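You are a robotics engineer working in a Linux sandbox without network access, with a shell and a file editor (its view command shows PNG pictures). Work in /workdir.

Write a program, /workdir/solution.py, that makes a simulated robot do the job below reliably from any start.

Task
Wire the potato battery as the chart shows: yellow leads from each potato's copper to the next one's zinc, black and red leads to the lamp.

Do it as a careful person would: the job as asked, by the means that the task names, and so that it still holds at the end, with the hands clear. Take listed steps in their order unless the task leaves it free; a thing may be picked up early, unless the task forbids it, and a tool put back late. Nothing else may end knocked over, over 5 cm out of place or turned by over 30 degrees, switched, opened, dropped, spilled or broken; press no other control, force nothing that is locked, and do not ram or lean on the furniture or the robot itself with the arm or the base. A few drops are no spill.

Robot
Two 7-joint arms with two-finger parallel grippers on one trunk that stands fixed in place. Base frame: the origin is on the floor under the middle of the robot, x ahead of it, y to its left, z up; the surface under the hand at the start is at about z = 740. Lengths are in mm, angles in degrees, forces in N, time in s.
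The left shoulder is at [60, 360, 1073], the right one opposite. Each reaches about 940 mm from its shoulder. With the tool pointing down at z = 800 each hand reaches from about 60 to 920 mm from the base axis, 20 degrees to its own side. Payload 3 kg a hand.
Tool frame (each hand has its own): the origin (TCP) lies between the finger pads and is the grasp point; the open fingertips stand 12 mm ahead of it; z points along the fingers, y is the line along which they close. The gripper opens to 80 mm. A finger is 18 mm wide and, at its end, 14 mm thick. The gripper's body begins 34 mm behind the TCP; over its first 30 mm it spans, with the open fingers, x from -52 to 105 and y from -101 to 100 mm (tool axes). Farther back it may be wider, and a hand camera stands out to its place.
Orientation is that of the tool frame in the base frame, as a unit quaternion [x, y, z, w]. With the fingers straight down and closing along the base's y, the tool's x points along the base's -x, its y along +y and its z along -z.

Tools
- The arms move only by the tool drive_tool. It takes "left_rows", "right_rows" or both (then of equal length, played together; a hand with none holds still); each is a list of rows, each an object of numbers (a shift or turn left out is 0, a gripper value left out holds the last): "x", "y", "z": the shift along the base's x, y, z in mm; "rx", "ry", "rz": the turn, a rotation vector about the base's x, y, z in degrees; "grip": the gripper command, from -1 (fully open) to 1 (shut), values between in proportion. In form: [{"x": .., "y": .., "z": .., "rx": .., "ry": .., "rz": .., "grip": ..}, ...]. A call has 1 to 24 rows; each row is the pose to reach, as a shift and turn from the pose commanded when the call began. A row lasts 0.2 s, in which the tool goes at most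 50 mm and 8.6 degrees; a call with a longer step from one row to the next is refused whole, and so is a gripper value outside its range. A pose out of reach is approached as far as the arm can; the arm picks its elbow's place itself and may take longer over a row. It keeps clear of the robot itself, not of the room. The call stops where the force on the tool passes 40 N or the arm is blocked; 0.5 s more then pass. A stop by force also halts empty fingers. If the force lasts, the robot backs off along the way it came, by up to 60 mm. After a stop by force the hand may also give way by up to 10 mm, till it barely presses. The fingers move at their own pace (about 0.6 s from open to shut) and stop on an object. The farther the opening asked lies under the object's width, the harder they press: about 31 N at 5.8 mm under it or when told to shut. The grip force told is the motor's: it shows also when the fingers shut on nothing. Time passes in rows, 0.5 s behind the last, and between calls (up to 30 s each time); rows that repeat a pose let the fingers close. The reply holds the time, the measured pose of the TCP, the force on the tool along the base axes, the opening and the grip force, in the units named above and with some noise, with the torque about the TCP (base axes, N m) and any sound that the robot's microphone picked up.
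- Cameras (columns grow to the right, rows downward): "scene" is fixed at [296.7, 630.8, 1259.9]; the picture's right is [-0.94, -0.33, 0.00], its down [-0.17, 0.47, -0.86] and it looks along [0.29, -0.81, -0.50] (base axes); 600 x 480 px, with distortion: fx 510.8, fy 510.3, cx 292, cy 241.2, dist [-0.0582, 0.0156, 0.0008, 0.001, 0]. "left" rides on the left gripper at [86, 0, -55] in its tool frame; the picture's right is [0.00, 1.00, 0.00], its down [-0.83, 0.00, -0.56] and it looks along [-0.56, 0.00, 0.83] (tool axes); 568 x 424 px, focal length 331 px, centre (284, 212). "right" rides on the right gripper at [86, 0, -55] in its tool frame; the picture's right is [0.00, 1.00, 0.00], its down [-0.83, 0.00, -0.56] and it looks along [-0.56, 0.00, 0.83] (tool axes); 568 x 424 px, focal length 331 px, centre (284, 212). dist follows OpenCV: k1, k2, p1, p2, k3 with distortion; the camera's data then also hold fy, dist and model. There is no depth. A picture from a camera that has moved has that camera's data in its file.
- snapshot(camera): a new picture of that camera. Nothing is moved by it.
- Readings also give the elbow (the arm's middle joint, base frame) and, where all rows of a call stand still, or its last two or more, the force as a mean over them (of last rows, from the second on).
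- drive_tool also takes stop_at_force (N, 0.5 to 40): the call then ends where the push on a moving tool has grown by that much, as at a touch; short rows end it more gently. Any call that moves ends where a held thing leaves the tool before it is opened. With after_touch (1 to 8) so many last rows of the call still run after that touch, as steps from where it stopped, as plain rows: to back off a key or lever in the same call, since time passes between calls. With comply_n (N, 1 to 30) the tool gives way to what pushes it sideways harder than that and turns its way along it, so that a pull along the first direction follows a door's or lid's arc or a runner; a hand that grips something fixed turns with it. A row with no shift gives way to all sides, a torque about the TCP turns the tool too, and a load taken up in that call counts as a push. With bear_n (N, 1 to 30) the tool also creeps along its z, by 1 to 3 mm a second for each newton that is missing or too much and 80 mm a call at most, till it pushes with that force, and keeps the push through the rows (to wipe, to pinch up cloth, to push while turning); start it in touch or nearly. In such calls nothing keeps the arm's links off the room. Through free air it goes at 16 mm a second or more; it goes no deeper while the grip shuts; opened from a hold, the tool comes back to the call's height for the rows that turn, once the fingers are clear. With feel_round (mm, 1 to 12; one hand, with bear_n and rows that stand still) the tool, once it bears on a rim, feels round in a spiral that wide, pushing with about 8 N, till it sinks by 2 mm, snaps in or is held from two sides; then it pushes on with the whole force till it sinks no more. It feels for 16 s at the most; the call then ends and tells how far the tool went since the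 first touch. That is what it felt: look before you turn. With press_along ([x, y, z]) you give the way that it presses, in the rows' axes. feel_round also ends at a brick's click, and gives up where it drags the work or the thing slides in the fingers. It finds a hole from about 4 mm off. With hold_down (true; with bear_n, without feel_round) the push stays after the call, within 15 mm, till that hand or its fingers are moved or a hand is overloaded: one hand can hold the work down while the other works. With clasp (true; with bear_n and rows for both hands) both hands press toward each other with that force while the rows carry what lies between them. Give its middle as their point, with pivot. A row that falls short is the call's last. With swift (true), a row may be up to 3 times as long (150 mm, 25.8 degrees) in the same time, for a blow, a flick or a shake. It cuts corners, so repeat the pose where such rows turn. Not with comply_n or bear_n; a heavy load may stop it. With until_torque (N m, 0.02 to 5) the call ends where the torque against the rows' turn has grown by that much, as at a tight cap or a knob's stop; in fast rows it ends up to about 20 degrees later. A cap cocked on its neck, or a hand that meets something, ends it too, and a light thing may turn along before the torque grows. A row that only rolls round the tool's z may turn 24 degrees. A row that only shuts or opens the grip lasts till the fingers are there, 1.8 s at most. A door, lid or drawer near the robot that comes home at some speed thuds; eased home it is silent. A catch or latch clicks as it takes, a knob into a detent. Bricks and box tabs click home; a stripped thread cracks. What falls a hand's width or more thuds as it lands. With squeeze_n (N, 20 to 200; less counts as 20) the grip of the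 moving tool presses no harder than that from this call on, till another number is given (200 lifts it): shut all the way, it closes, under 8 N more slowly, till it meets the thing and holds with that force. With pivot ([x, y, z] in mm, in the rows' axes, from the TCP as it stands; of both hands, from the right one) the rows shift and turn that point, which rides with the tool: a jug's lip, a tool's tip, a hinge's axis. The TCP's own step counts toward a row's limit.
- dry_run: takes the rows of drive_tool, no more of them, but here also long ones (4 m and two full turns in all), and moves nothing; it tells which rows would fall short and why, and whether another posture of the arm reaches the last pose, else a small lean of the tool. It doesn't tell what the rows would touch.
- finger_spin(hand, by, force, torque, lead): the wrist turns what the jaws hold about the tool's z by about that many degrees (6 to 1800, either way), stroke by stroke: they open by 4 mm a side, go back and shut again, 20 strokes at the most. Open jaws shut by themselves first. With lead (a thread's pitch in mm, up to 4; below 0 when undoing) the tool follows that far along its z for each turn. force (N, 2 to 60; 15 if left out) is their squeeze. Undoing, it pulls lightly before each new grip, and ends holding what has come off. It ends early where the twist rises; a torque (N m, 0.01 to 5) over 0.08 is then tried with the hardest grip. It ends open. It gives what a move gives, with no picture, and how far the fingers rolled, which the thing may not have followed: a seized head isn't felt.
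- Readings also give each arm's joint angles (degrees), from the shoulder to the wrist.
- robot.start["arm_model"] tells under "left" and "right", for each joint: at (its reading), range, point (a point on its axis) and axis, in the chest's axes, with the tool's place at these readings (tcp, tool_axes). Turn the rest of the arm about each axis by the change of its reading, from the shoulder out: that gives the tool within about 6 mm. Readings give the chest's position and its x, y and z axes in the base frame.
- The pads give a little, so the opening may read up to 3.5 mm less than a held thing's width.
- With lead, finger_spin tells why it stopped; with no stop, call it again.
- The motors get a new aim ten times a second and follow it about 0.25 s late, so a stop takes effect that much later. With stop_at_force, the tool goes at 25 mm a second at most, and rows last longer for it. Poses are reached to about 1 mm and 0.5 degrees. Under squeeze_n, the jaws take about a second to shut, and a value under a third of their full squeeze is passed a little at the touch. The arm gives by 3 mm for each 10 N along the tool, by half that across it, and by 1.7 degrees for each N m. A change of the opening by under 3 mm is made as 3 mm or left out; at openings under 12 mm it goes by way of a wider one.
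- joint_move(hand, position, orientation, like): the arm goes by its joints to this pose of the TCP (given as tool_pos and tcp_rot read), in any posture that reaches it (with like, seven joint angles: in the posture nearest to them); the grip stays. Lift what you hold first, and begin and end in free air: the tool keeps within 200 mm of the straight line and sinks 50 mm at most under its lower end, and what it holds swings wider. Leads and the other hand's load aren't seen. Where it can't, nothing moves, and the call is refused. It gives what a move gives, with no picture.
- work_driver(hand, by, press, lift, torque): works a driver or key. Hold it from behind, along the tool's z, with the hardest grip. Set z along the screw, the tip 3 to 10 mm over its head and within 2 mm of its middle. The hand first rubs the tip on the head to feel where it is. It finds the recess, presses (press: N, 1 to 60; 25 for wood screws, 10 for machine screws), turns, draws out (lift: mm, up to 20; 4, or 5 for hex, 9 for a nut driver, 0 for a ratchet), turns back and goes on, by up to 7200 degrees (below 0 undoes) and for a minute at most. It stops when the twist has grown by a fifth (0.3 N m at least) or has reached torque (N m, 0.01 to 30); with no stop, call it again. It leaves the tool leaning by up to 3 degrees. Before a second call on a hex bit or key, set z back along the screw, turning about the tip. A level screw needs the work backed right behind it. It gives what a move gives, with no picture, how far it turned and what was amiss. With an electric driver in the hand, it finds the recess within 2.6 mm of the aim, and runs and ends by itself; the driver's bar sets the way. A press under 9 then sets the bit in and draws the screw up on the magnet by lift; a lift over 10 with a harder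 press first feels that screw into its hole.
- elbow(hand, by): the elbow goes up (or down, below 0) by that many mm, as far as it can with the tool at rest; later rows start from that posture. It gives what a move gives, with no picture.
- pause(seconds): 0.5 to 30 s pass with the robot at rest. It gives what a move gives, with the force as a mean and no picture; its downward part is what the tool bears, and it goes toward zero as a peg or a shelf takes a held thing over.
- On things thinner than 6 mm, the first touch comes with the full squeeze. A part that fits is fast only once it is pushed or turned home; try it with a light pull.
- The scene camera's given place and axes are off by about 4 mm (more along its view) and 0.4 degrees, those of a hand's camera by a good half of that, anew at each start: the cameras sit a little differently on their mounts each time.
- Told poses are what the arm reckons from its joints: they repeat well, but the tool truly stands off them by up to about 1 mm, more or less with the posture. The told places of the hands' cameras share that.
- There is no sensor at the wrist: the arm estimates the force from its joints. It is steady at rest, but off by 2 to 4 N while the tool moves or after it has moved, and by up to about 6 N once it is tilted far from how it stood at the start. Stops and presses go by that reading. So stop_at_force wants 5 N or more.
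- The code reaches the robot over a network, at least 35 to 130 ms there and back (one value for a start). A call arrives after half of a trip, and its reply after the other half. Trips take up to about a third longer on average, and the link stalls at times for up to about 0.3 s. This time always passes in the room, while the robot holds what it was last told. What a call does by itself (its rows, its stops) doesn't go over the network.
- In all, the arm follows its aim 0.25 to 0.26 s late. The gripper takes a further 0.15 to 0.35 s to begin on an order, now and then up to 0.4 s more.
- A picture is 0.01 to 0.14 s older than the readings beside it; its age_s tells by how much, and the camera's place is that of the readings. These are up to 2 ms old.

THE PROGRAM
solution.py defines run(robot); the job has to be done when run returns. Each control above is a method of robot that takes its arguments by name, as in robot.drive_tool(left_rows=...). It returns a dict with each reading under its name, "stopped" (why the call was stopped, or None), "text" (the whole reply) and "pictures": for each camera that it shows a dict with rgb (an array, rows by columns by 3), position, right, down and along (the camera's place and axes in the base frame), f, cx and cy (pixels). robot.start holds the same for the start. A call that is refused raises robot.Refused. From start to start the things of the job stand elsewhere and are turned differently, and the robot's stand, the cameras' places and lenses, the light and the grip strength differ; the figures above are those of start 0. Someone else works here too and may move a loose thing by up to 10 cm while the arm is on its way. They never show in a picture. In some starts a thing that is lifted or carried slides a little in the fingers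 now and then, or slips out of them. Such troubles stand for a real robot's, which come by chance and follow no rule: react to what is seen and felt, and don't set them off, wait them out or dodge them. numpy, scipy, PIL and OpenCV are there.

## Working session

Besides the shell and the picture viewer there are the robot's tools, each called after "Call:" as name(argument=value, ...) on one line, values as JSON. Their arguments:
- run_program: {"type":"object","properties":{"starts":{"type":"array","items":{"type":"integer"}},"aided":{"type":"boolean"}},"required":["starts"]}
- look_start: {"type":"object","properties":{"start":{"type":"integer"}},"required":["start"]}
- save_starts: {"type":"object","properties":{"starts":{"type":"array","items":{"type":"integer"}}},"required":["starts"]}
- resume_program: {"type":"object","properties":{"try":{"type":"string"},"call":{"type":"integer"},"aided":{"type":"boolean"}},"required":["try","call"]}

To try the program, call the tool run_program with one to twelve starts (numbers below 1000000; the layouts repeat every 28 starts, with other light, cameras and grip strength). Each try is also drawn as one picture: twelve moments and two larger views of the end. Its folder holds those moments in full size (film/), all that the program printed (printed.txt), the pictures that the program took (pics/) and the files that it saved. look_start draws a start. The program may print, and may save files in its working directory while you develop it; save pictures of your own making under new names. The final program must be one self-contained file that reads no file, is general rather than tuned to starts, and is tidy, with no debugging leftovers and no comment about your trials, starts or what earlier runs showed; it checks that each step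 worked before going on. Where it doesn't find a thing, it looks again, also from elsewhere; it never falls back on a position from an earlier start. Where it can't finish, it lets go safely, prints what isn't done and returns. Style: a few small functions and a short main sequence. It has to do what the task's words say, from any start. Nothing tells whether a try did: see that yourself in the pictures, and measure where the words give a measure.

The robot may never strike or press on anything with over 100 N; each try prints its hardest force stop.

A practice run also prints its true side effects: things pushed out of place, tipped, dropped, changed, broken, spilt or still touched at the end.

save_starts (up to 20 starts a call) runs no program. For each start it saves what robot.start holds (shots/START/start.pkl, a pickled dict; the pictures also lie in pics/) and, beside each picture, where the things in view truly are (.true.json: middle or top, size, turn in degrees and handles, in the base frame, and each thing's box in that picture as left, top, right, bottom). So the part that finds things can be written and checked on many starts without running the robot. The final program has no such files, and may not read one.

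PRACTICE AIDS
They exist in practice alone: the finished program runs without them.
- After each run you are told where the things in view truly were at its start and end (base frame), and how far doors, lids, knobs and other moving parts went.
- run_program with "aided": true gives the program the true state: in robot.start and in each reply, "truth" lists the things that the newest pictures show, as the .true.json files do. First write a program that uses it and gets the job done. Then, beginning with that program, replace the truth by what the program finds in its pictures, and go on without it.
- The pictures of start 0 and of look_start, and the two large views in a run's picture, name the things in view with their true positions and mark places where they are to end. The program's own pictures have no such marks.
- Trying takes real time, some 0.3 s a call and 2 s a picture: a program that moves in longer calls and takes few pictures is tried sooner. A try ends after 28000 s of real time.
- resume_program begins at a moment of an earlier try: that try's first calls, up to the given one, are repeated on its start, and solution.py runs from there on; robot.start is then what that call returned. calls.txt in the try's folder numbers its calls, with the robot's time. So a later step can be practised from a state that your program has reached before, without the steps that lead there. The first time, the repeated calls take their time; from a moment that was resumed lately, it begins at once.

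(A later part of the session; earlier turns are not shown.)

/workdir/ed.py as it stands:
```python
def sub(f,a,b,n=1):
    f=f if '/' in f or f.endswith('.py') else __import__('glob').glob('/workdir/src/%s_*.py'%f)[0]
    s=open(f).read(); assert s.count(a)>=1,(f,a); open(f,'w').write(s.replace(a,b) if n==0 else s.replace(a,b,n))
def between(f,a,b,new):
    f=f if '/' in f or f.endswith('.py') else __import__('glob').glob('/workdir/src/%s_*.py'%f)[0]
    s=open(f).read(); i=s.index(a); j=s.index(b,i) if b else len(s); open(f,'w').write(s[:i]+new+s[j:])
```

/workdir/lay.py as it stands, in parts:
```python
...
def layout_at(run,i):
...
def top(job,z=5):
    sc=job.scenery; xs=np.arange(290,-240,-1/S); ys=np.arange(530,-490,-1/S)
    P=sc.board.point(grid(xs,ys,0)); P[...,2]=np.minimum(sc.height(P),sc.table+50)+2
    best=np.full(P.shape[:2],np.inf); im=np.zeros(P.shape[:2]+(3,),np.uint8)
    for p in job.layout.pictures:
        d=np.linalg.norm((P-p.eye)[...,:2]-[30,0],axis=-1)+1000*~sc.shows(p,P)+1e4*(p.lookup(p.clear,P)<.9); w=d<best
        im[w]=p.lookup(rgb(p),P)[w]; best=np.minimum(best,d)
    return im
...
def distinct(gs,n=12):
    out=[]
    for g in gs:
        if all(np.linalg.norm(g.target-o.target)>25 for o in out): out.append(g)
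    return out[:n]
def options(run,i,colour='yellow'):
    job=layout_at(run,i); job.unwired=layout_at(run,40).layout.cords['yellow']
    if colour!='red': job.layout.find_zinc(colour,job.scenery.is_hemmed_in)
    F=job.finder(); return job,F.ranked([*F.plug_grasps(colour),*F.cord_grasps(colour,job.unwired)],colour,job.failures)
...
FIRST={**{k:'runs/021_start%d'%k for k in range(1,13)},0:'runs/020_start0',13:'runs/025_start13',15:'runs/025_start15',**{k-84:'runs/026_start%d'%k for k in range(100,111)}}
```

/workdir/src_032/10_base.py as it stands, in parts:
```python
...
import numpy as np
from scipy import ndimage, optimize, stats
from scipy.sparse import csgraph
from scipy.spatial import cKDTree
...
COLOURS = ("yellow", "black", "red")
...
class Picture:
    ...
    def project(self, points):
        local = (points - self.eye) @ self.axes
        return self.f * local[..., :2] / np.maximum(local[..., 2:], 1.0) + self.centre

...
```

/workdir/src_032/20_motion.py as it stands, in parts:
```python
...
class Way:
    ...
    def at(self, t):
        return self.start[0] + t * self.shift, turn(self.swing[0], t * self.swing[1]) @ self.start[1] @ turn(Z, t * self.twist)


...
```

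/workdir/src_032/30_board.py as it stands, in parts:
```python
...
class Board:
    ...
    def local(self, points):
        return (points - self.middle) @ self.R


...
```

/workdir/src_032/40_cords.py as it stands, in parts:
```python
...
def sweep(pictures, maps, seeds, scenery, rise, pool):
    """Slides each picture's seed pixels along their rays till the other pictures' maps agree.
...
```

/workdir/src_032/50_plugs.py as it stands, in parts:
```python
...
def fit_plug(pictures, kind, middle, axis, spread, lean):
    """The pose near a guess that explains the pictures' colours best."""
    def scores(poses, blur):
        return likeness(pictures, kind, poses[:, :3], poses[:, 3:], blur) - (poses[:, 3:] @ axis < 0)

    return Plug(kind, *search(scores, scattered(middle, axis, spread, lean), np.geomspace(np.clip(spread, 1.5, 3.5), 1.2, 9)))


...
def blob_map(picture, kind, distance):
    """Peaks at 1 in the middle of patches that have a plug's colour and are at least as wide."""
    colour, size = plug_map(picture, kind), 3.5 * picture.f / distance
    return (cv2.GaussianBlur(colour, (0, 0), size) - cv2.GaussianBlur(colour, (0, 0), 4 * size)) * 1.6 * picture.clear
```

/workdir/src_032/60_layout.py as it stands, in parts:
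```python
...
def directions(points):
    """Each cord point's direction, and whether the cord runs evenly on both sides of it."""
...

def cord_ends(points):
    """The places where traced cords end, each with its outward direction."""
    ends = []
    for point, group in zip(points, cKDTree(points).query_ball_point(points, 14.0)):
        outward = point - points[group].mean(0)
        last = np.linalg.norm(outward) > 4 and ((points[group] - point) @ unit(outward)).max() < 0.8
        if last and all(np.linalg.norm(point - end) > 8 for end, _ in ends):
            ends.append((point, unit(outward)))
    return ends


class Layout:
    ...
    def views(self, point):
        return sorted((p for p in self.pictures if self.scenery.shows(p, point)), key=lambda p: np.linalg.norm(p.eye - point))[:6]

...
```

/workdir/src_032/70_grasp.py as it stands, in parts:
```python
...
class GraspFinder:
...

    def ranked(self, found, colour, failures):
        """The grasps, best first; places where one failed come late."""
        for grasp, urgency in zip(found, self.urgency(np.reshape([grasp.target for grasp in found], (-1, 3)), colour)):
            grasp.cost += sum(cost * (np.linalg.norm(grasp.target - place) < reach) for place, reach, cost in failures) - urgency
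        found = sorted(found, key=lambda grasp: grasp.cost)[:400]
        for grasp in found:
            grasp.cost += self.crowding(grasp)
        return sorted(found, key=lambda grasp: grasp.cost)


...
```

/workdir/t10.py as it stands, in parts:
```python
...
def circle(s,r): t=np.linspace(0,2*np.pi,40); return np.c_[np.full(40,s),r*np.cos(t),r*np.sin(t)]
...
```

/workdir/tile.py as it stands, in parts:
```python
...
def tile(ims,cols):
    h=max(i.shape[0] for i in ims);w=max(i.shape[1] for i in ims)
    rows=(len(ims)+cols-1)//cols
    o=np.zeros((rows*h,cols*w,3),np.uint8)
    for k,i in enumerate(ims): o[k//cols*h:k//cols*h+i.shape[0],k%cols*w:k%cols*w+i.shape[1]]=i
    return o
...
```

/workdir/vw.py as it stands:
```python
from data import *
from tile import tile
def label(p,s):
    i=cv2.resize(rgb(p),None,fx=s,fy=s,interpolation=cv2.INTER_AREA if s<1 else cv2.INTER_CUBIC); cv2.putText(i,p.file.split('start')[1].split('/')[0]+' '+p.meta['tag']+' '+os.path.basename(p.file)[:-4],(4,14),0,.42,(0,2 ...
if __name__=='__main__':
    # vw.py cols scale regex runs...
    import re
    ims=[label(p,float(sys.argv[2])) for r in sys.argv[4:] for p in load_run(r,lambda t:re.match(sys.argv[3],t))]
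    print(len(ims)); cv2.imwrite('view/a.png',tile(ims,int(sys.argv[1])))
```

View /workdir/view/a.png

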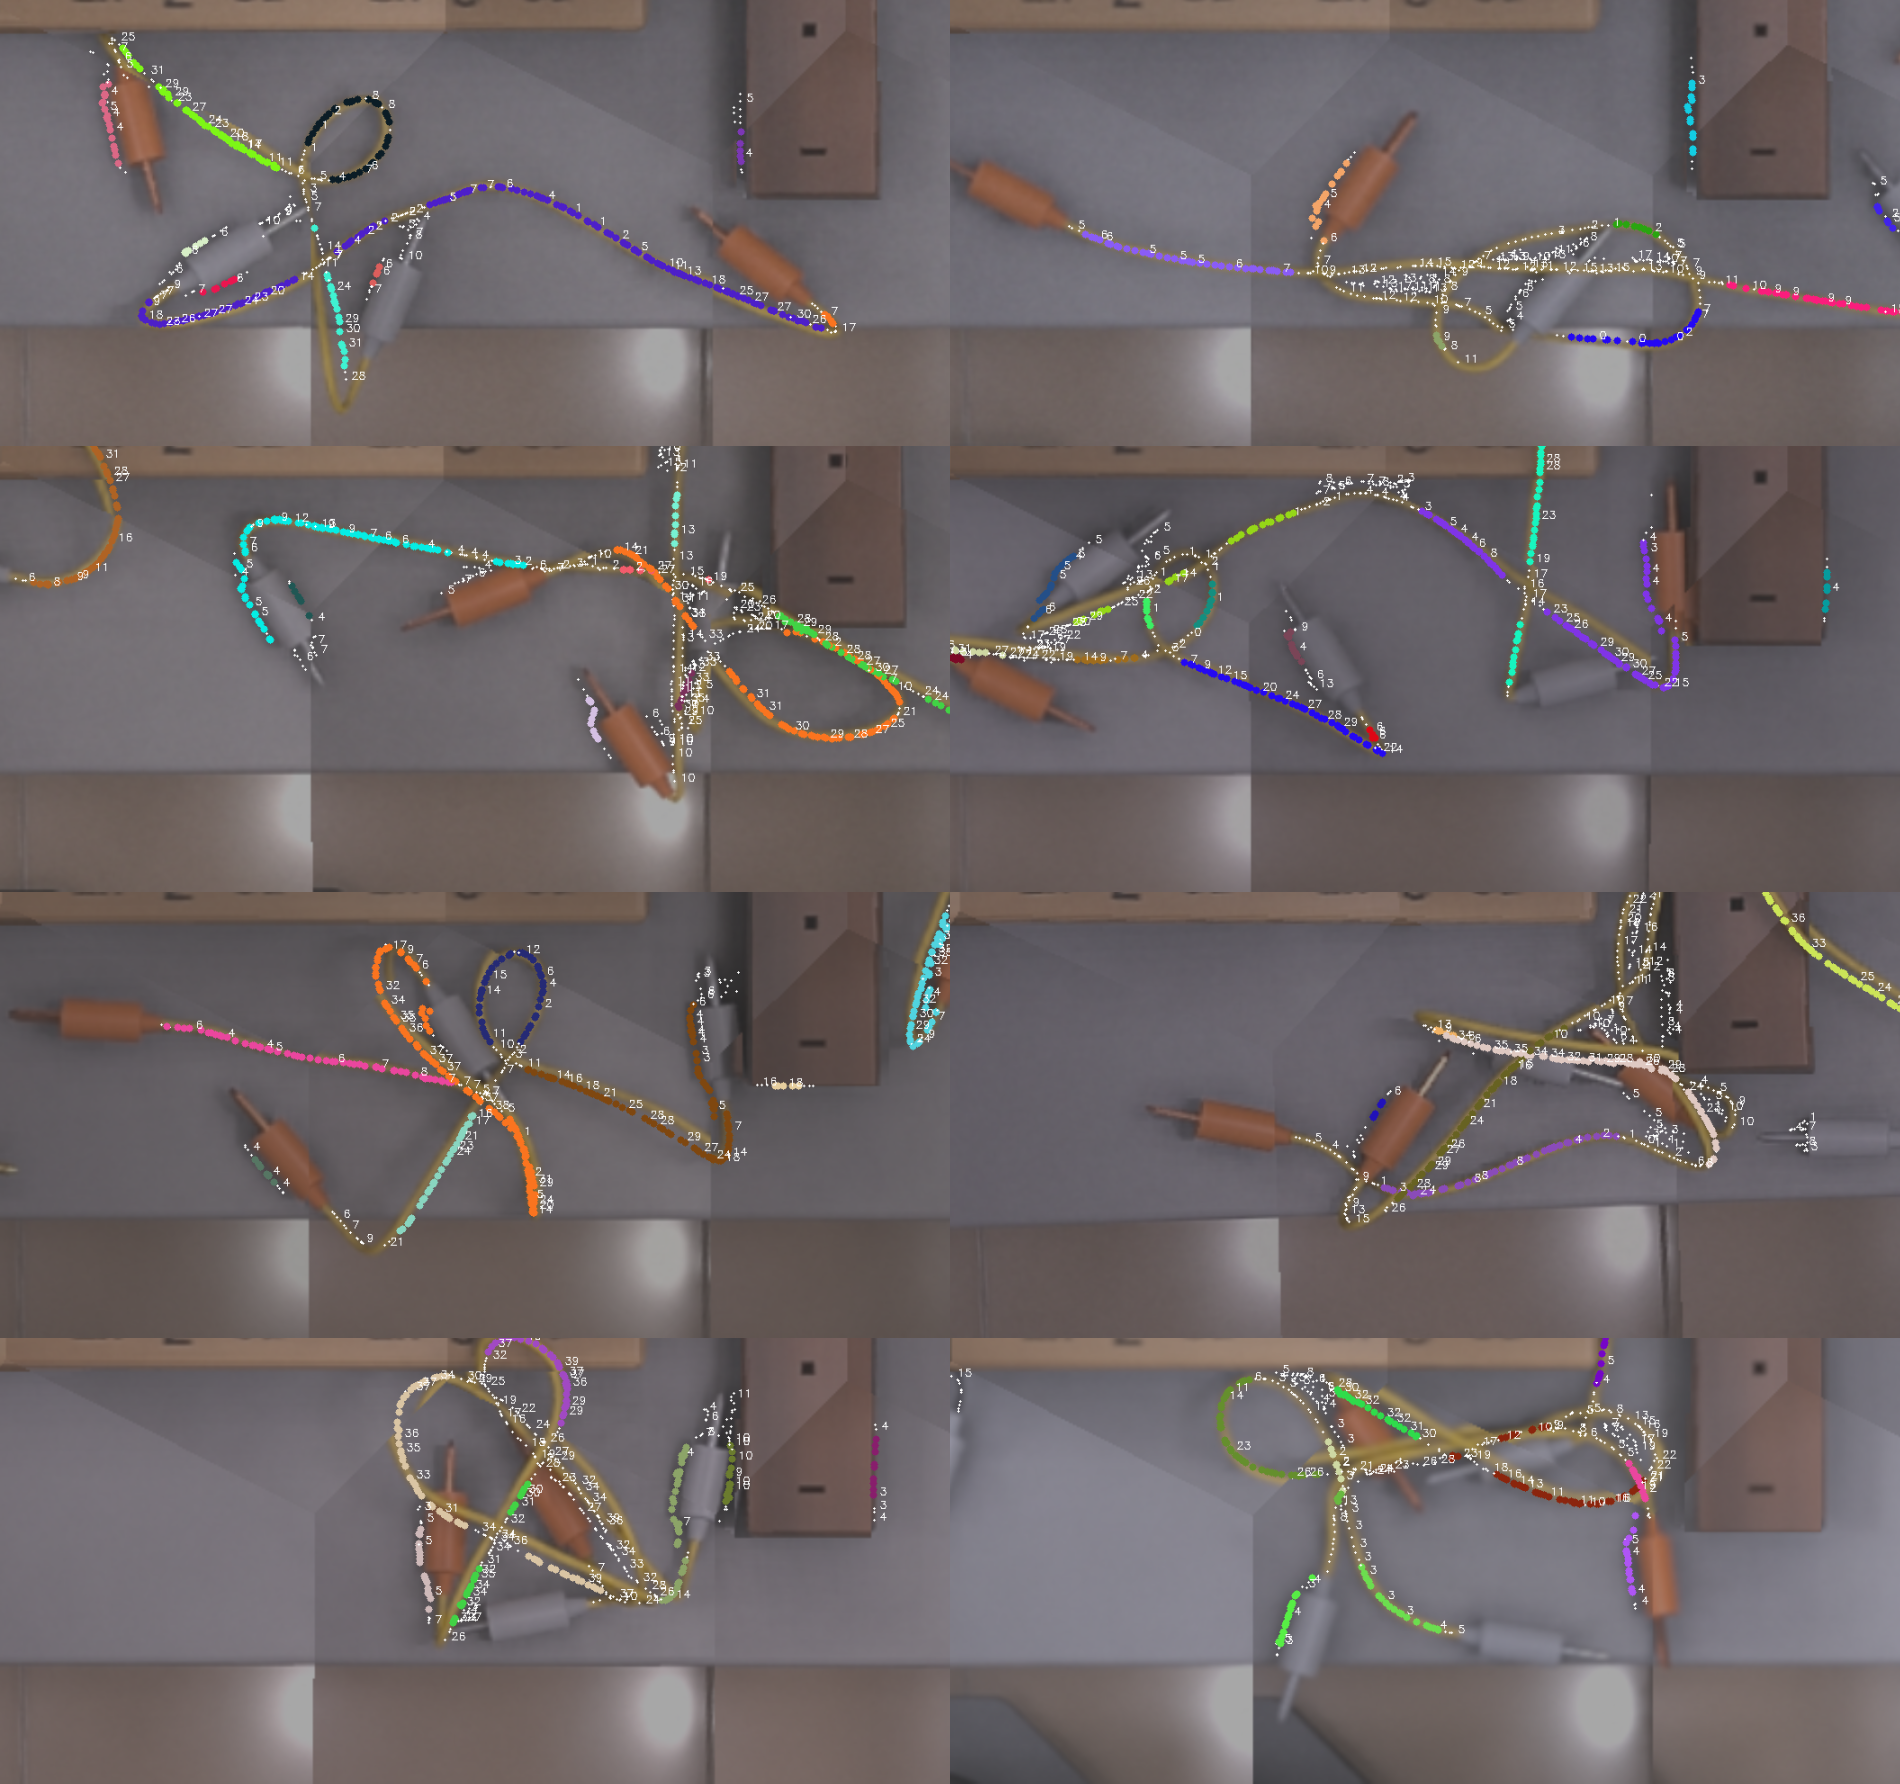

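```bash
cd /workdir && python - <<'E'
from ed import *
sub('10','''from scipy import ndimage, optimize, stats
''','''from scipy import ndimage, optimize, sparse, stats
''')
sub('60','''def cord_ends(points):''','''def lies_under(points, others):
    """For each cord point, whether its smooth run of cord passes under another cord."""
    along, even = directions(points)
    pairs = cKDTree(points).query_pairs(26, output_type="ndarray")
    gaps = np.diff(points[pairs], axis=1)
    aside = np.linalg.norm(np.cross(gaps, along[pairs]), axis=2).max(1)
    pairs = pairs[even[pairs].all(1) & (aside < 1.5 + 0.25 * np.linalg.norm(gaps[:, 0], axis=1))]
    run = csgraph.connected_components(sparse.coo_matrix((np.ones(len(pairs)), pairs.T), (len(points),) * 2))[1]
    middles = points[pairs].mean(1)
    overhead = cKDTree(others[:, :2]).query_ball_point(middles[:, :2], 2.5)
    covered = [np.any(others[group, 2] > middle[2] + 4.5) for middle, group in zip(middles, overhead)]
    return np.bincount(run[pairs[:, 0]], covered, len(points))[run] > 2


def cord_ends(points):''')
sub('70','''    def ranked(self, found, colour, failures):
        """The grasps, best first; places where one failed come late."""
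        for grasp, urgency in zip(found, self.urgency(np.reshape([grasp.target for grasp in found], (-1, 3)), colour)):
''','''    def burden(self, targets, colour):
        """A lead under another one drags that along, and near the table's front edge may throw it off."""
        points = self.layout.cords[colour]
        under = points[lies_under(points, np.concatenate([self.layout.cords[shade] for shade in {colour, "yellow", "red"}]))]
        return (cKDTree(under).query(targets)[0] < 5) * np.where(self.scenery.board.local(targets)[:, 0] < -110, 90, 40)

    def ranked(self, found, colour, failures):
        """The grasps, best first; places where one failed come late."""
        targets = np.reshape([grasp.target for grasp in found], (-1, 3))
        for grasp, urgency in zip(found, self.urgency(targets, colour) - self.burden(targets, colour)):
''')
E
cat > t51.py <<'E'
from lay import *
import multiprocessing as mp
def one(k):
    job,gs=options(FIRST[k],40); im=top(job); gs=distinct([g for g in gs if job.scenery.board.local(g.target)[0]<-100],5)
    Z2=2.2; im=cv2.resize(im,None,fx=Z2,fy=Z2)//2+40
    pts=job.layout.cords['yellow']; un=lies_under(pts,np.concatenate([job.layout.cords[c] for c in ('yellow','red')]))
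    P=lambda p:tuple(int(v) for v in np.array([530-job.scenery.board.local(p)[1],290-job.scenery.board.local(p)[0]])*S*Z2)
    for p,l in zip(pts,un): cv2.circle(im,P(p),3,(0,0,255) if l else (0,255,255),-1)
    for g in gs: cv2.circle(im,P(g.target),12,(0,255,0),2); cv2.putText(im,'%d'%g.cost,P(g.target+[4,-4,0]),0,.8,(255,255,255),2)
    im=im[int((290+90)*S*Z2):,int((530-60)*S*Z2):int((530+260)*S*Z2)].copy(); cv2.putText(im,str(k),(10,50),0,1.5,(0,255,0),3); return im
ks=[0,8,13,18,25,26,3,16,6,10,11,24]
with mp.Pool(2) as p: ims=p.map(one,ks,1)
cv2.imwrite('view/a.png',tile([cv2.resize(i,None,fx=.55,fy=.55,interpolation=cv2.INTER_AREA) for i in ims],3))
E
time python t51.py
```

```text
real	1m41.901s
user	3m10.743s
sys	0m7.073s
```

View /workdir/view/a.png

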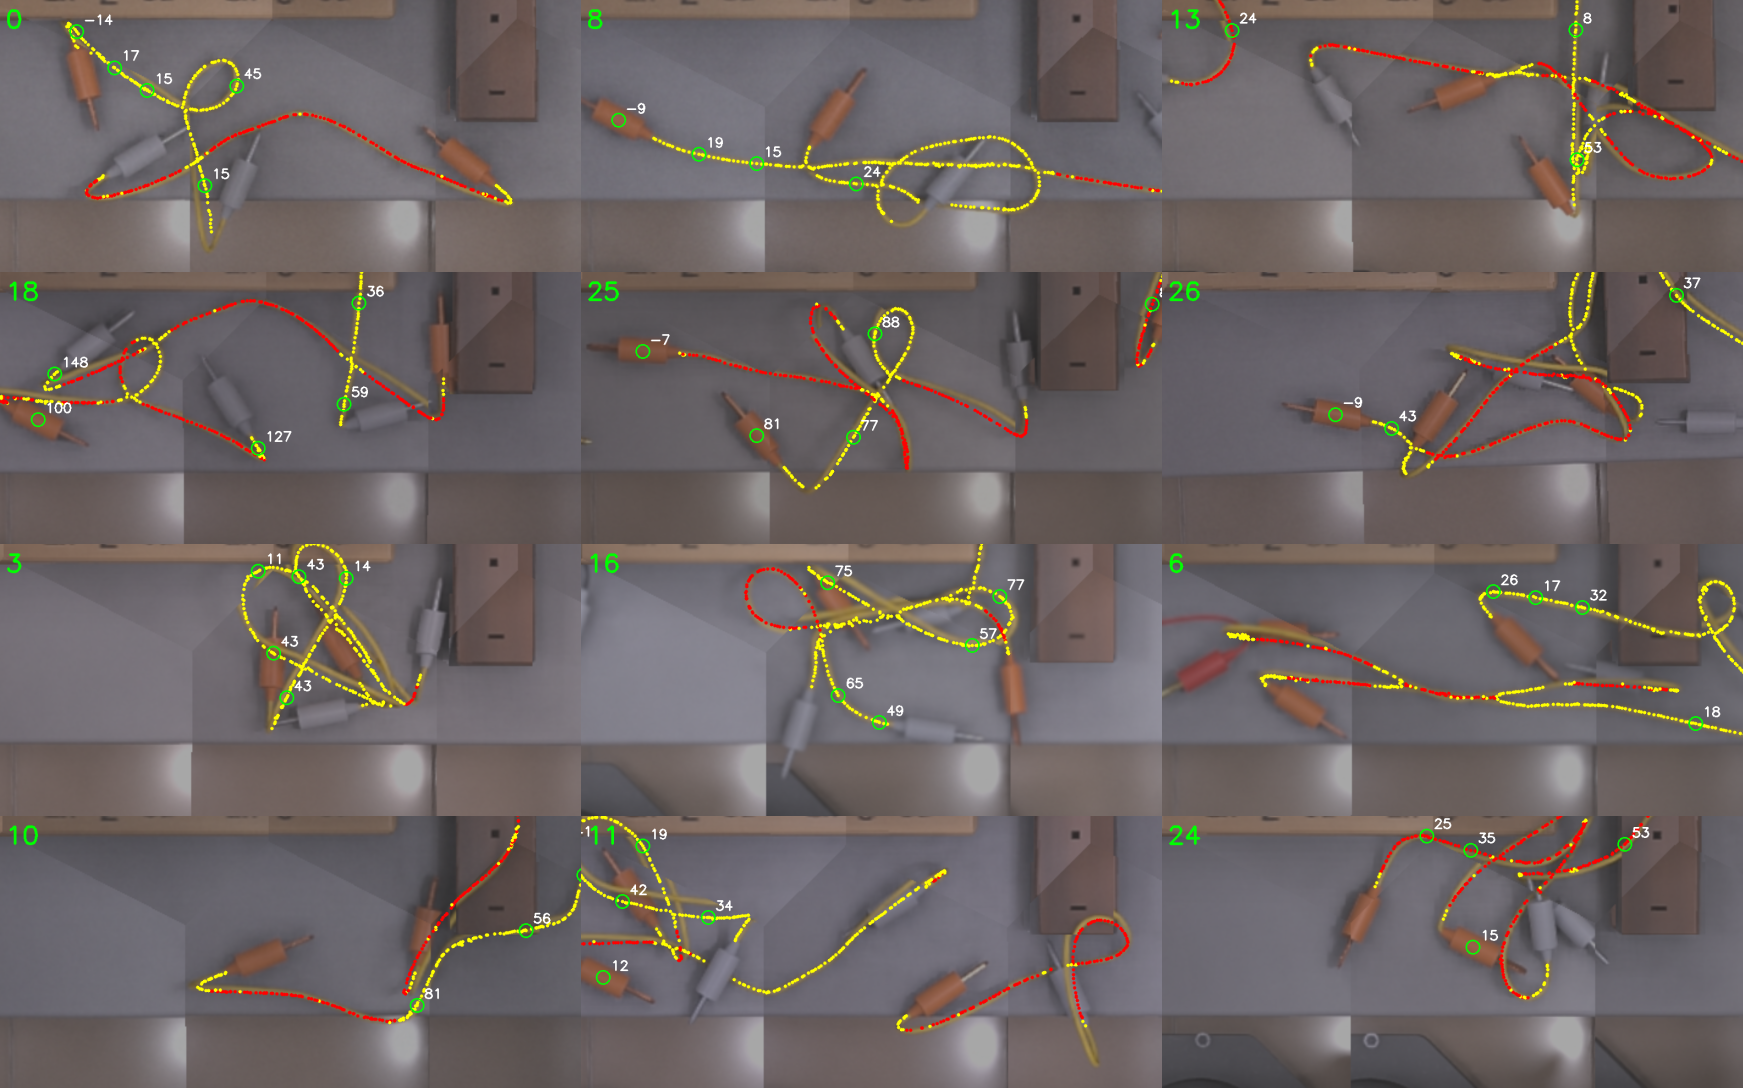

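```bash
cd /workdir && python - <<'E'
from ed import *
between('60','def lies_under(','def cord_ends(points):','''def lies_under(points):
    """For each cord point, whether its smooth run of cord passes under another run."""
    along, even = directions(points)
    pairs = cKDTree(points).query_pairs(26, output_type="ndarray")
    gaps = np.diff(points[pairs], axis=1)
    aside = np.linalg.norm(np.cross(gaps, along[pairs]), axis=2).max(1)
    pairs = pairs[even[pairs].all(1) & (aside < 1.5 + 0.25 * np.linalg.norm(gaps[:, 0], axis=1))]
    run = csgraph.connected_components(sparse.coo_matrix((np.ones(len(pairs)), pairs.T), (len(points),) * 2))[1]
    middles, owner = points[pairs].mean(1), run[pairs[:, 0]]
    overlapping = cKDTree(middles[:, :2]).query_ball_point(middles[:, :2], 2.5)
    covered = [np.any((middles[group, 2] > middles[i, 2] + 3) & (owner[group] != owner[i])) for i, group in enumerate(overlapping)]
    return np.bincount(owner, covered, len(points))[run] > 2


''')
between('70','    def burden(','    def ranked(','''    def burden(self, grasps, colour):
        """A lead under another one drags that along, and near the table's front edge may throw it off."""
        points = np.concatenate([self.layout.cords[shade] for shade in COLOURS if shade in (colour, "yellow", "red")])
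        on_cord = np.reshape([grasp.plug.at(-30) if grasp.plug else grasp.target for grasp in grasps], (-1, 3))
        under = cKDTree(points[lies_under(points)]).query(on_cord)[0] < [15 if grasp.plug else 5 for grasp in grasps]
        return under * np.where(self.scenery.board.local(on_cord)[:, 0] < -110, 80, 30)

''')
sub('70','''        targets = np.reshape([grasp.target for grasp in found], (-1, 3))
        for grasp, urgency in zip(found, self.urgency(targets, colour) - self.burden(targets, colour)):
''','''        targets = np.reshape([grasp.target for grasp in found], (-1, 3))
        for grasp, urgency in zip(found, self.urgency(targets, colour) - self.burden(found, colour)):
''')
E
cat ed.py; grep -n "def cord_ends\|def ranked" src/*.py; sed -i "s/un=lies_under(pts,.*$/un=lies_under(pts)/" t51.py; time python t51.py
```

```text
def sub(f,a,b,n=1):
    f=f if '/' in f or f.endswith('.py') else __import__('glob').glob('/workdir/src/%s_*.py'%f)[0]
    s=open(f).read(); assert s.count(a)>=1,(f,a); open(f,'w').write(s.replace(a,b) if n==0 else s.replace(a,b,n))
def between(f,a,b,new):
    f=f if '/' in f or f.endswith('.py') else __import__('glob').glob('/workdir/src/%s_*.py'%f)[0]
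    s=open(f).read(); i=s.index(a); j=s.index(b,i) if b else len(s); open(f,'w').write(s[:i]+new+s[j:])
src/60_layout.py:44:def cord_ends(points):
src/70_grasp.py:143:    def ranked(self, found, colour, failures):
real	1m45.188s
user	3m15.664s
sys	0m7.647s
```

View /workdir/view/a.png

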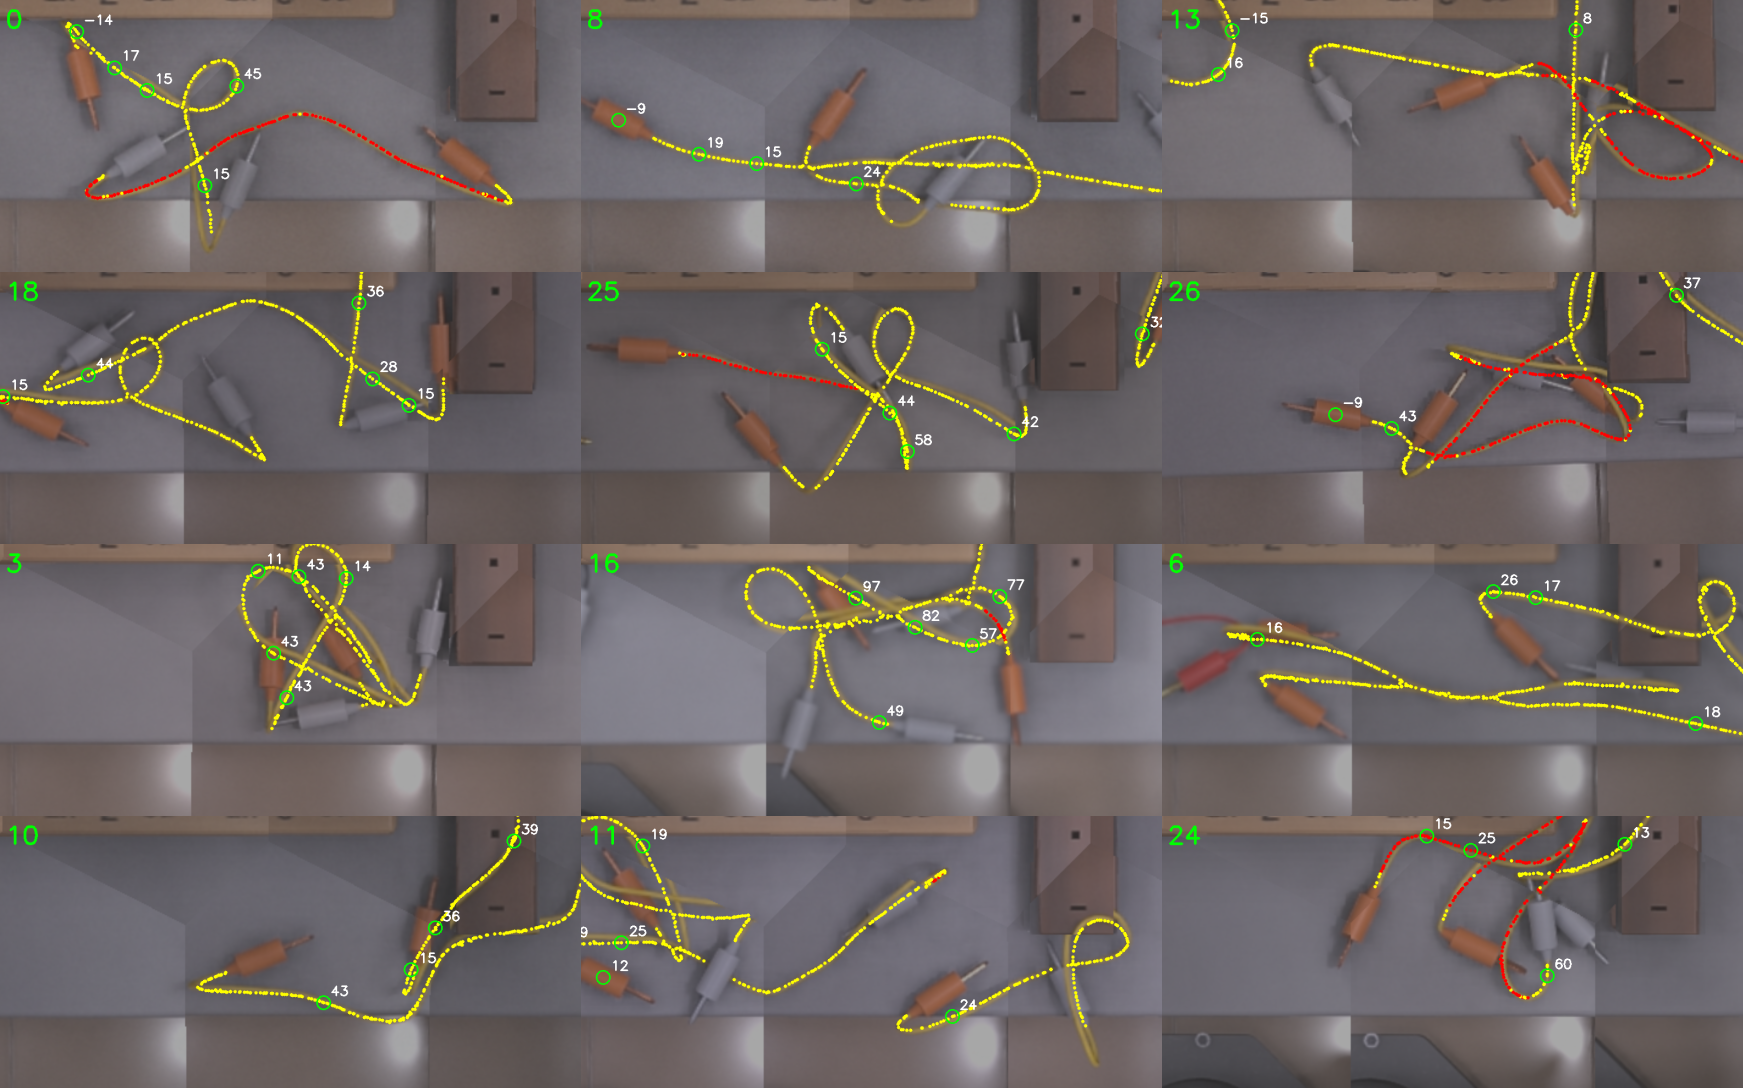

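```bash
cd /workdir && cat > t52.py <<'E'
from lay import *
job=layout_at('runs/032_start132',596); L=job.layout; sc=job.scenery
for p in L.plugs: print(p.kind,p.colour,sc.board.local(p.middle).round(),p.axis.round(2),round(p.score,2))
pt=np.array([465.,-76,791]); V=L.views(pt); print(len(V))
p=fit_plug(V,'copper',pt,np.zeros(3),4.0,1.0); print(sc.board.local(p.middle),p.axis,p.score)
ims=[]
for v in V:
    u=v.project(pt).astype(int); im=cv2.copyMakeBorder(rgb(v),80,80,80,80,0)[u[1]:u[1]+160,u[0]:u[0]+160]; ims.append(cv2.resize(im,None,fx=2.5,fy=2.5))
maps=[blob_map(q,'copper',330) for q in L.pictures]
peaks=[np.argwhere((image >= cv2.dilate(image, np.ones((11, 11)))) & (image > 0.55))[:, ::-1] for image in maps]
points, scores = sweep(L.pictures, maps, peaks, sc, np.arange(5.0, 75, 2), 0)
d=np.linalg.norm(points-pt,axis=1); print(np.c_[sc.board.local(points),scores][d<20]); print((scores>.45).sum())
cv2.imwrite('view/a.png',tile(ims,3))
E
python t52.py
```

```text
6
[-40.8  144.47   7.4 ] [ 0.11  0.39 -0.91] 0.86615187
[[-45.04 140.6   15.5    0.63]
 [-40.92 148.17   5.5    0.85]
 [-42.83 144.42  15.5    0.86]
 [-44.09 141.83  19.5    0.71]
 [-39.76 146.4    1.5    0.72]
 [-40.33 149.25   3.5    0.85]
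 [-42.34 142.    17.5    0.85]
 [-41.93 149.19  -0.5    0.76]
 [-45.27 145.9    3.5    0.62]
 [-43.96 144.47  13.5    0.72]
 [-35.49 148.74  -4.5    0.66]
 [-39.36 138.01  13.5    0.75]
 [-38.4  148.24  -4.5    0.82]
 [-38.13 143.26   5.5    0.72]]
61
```

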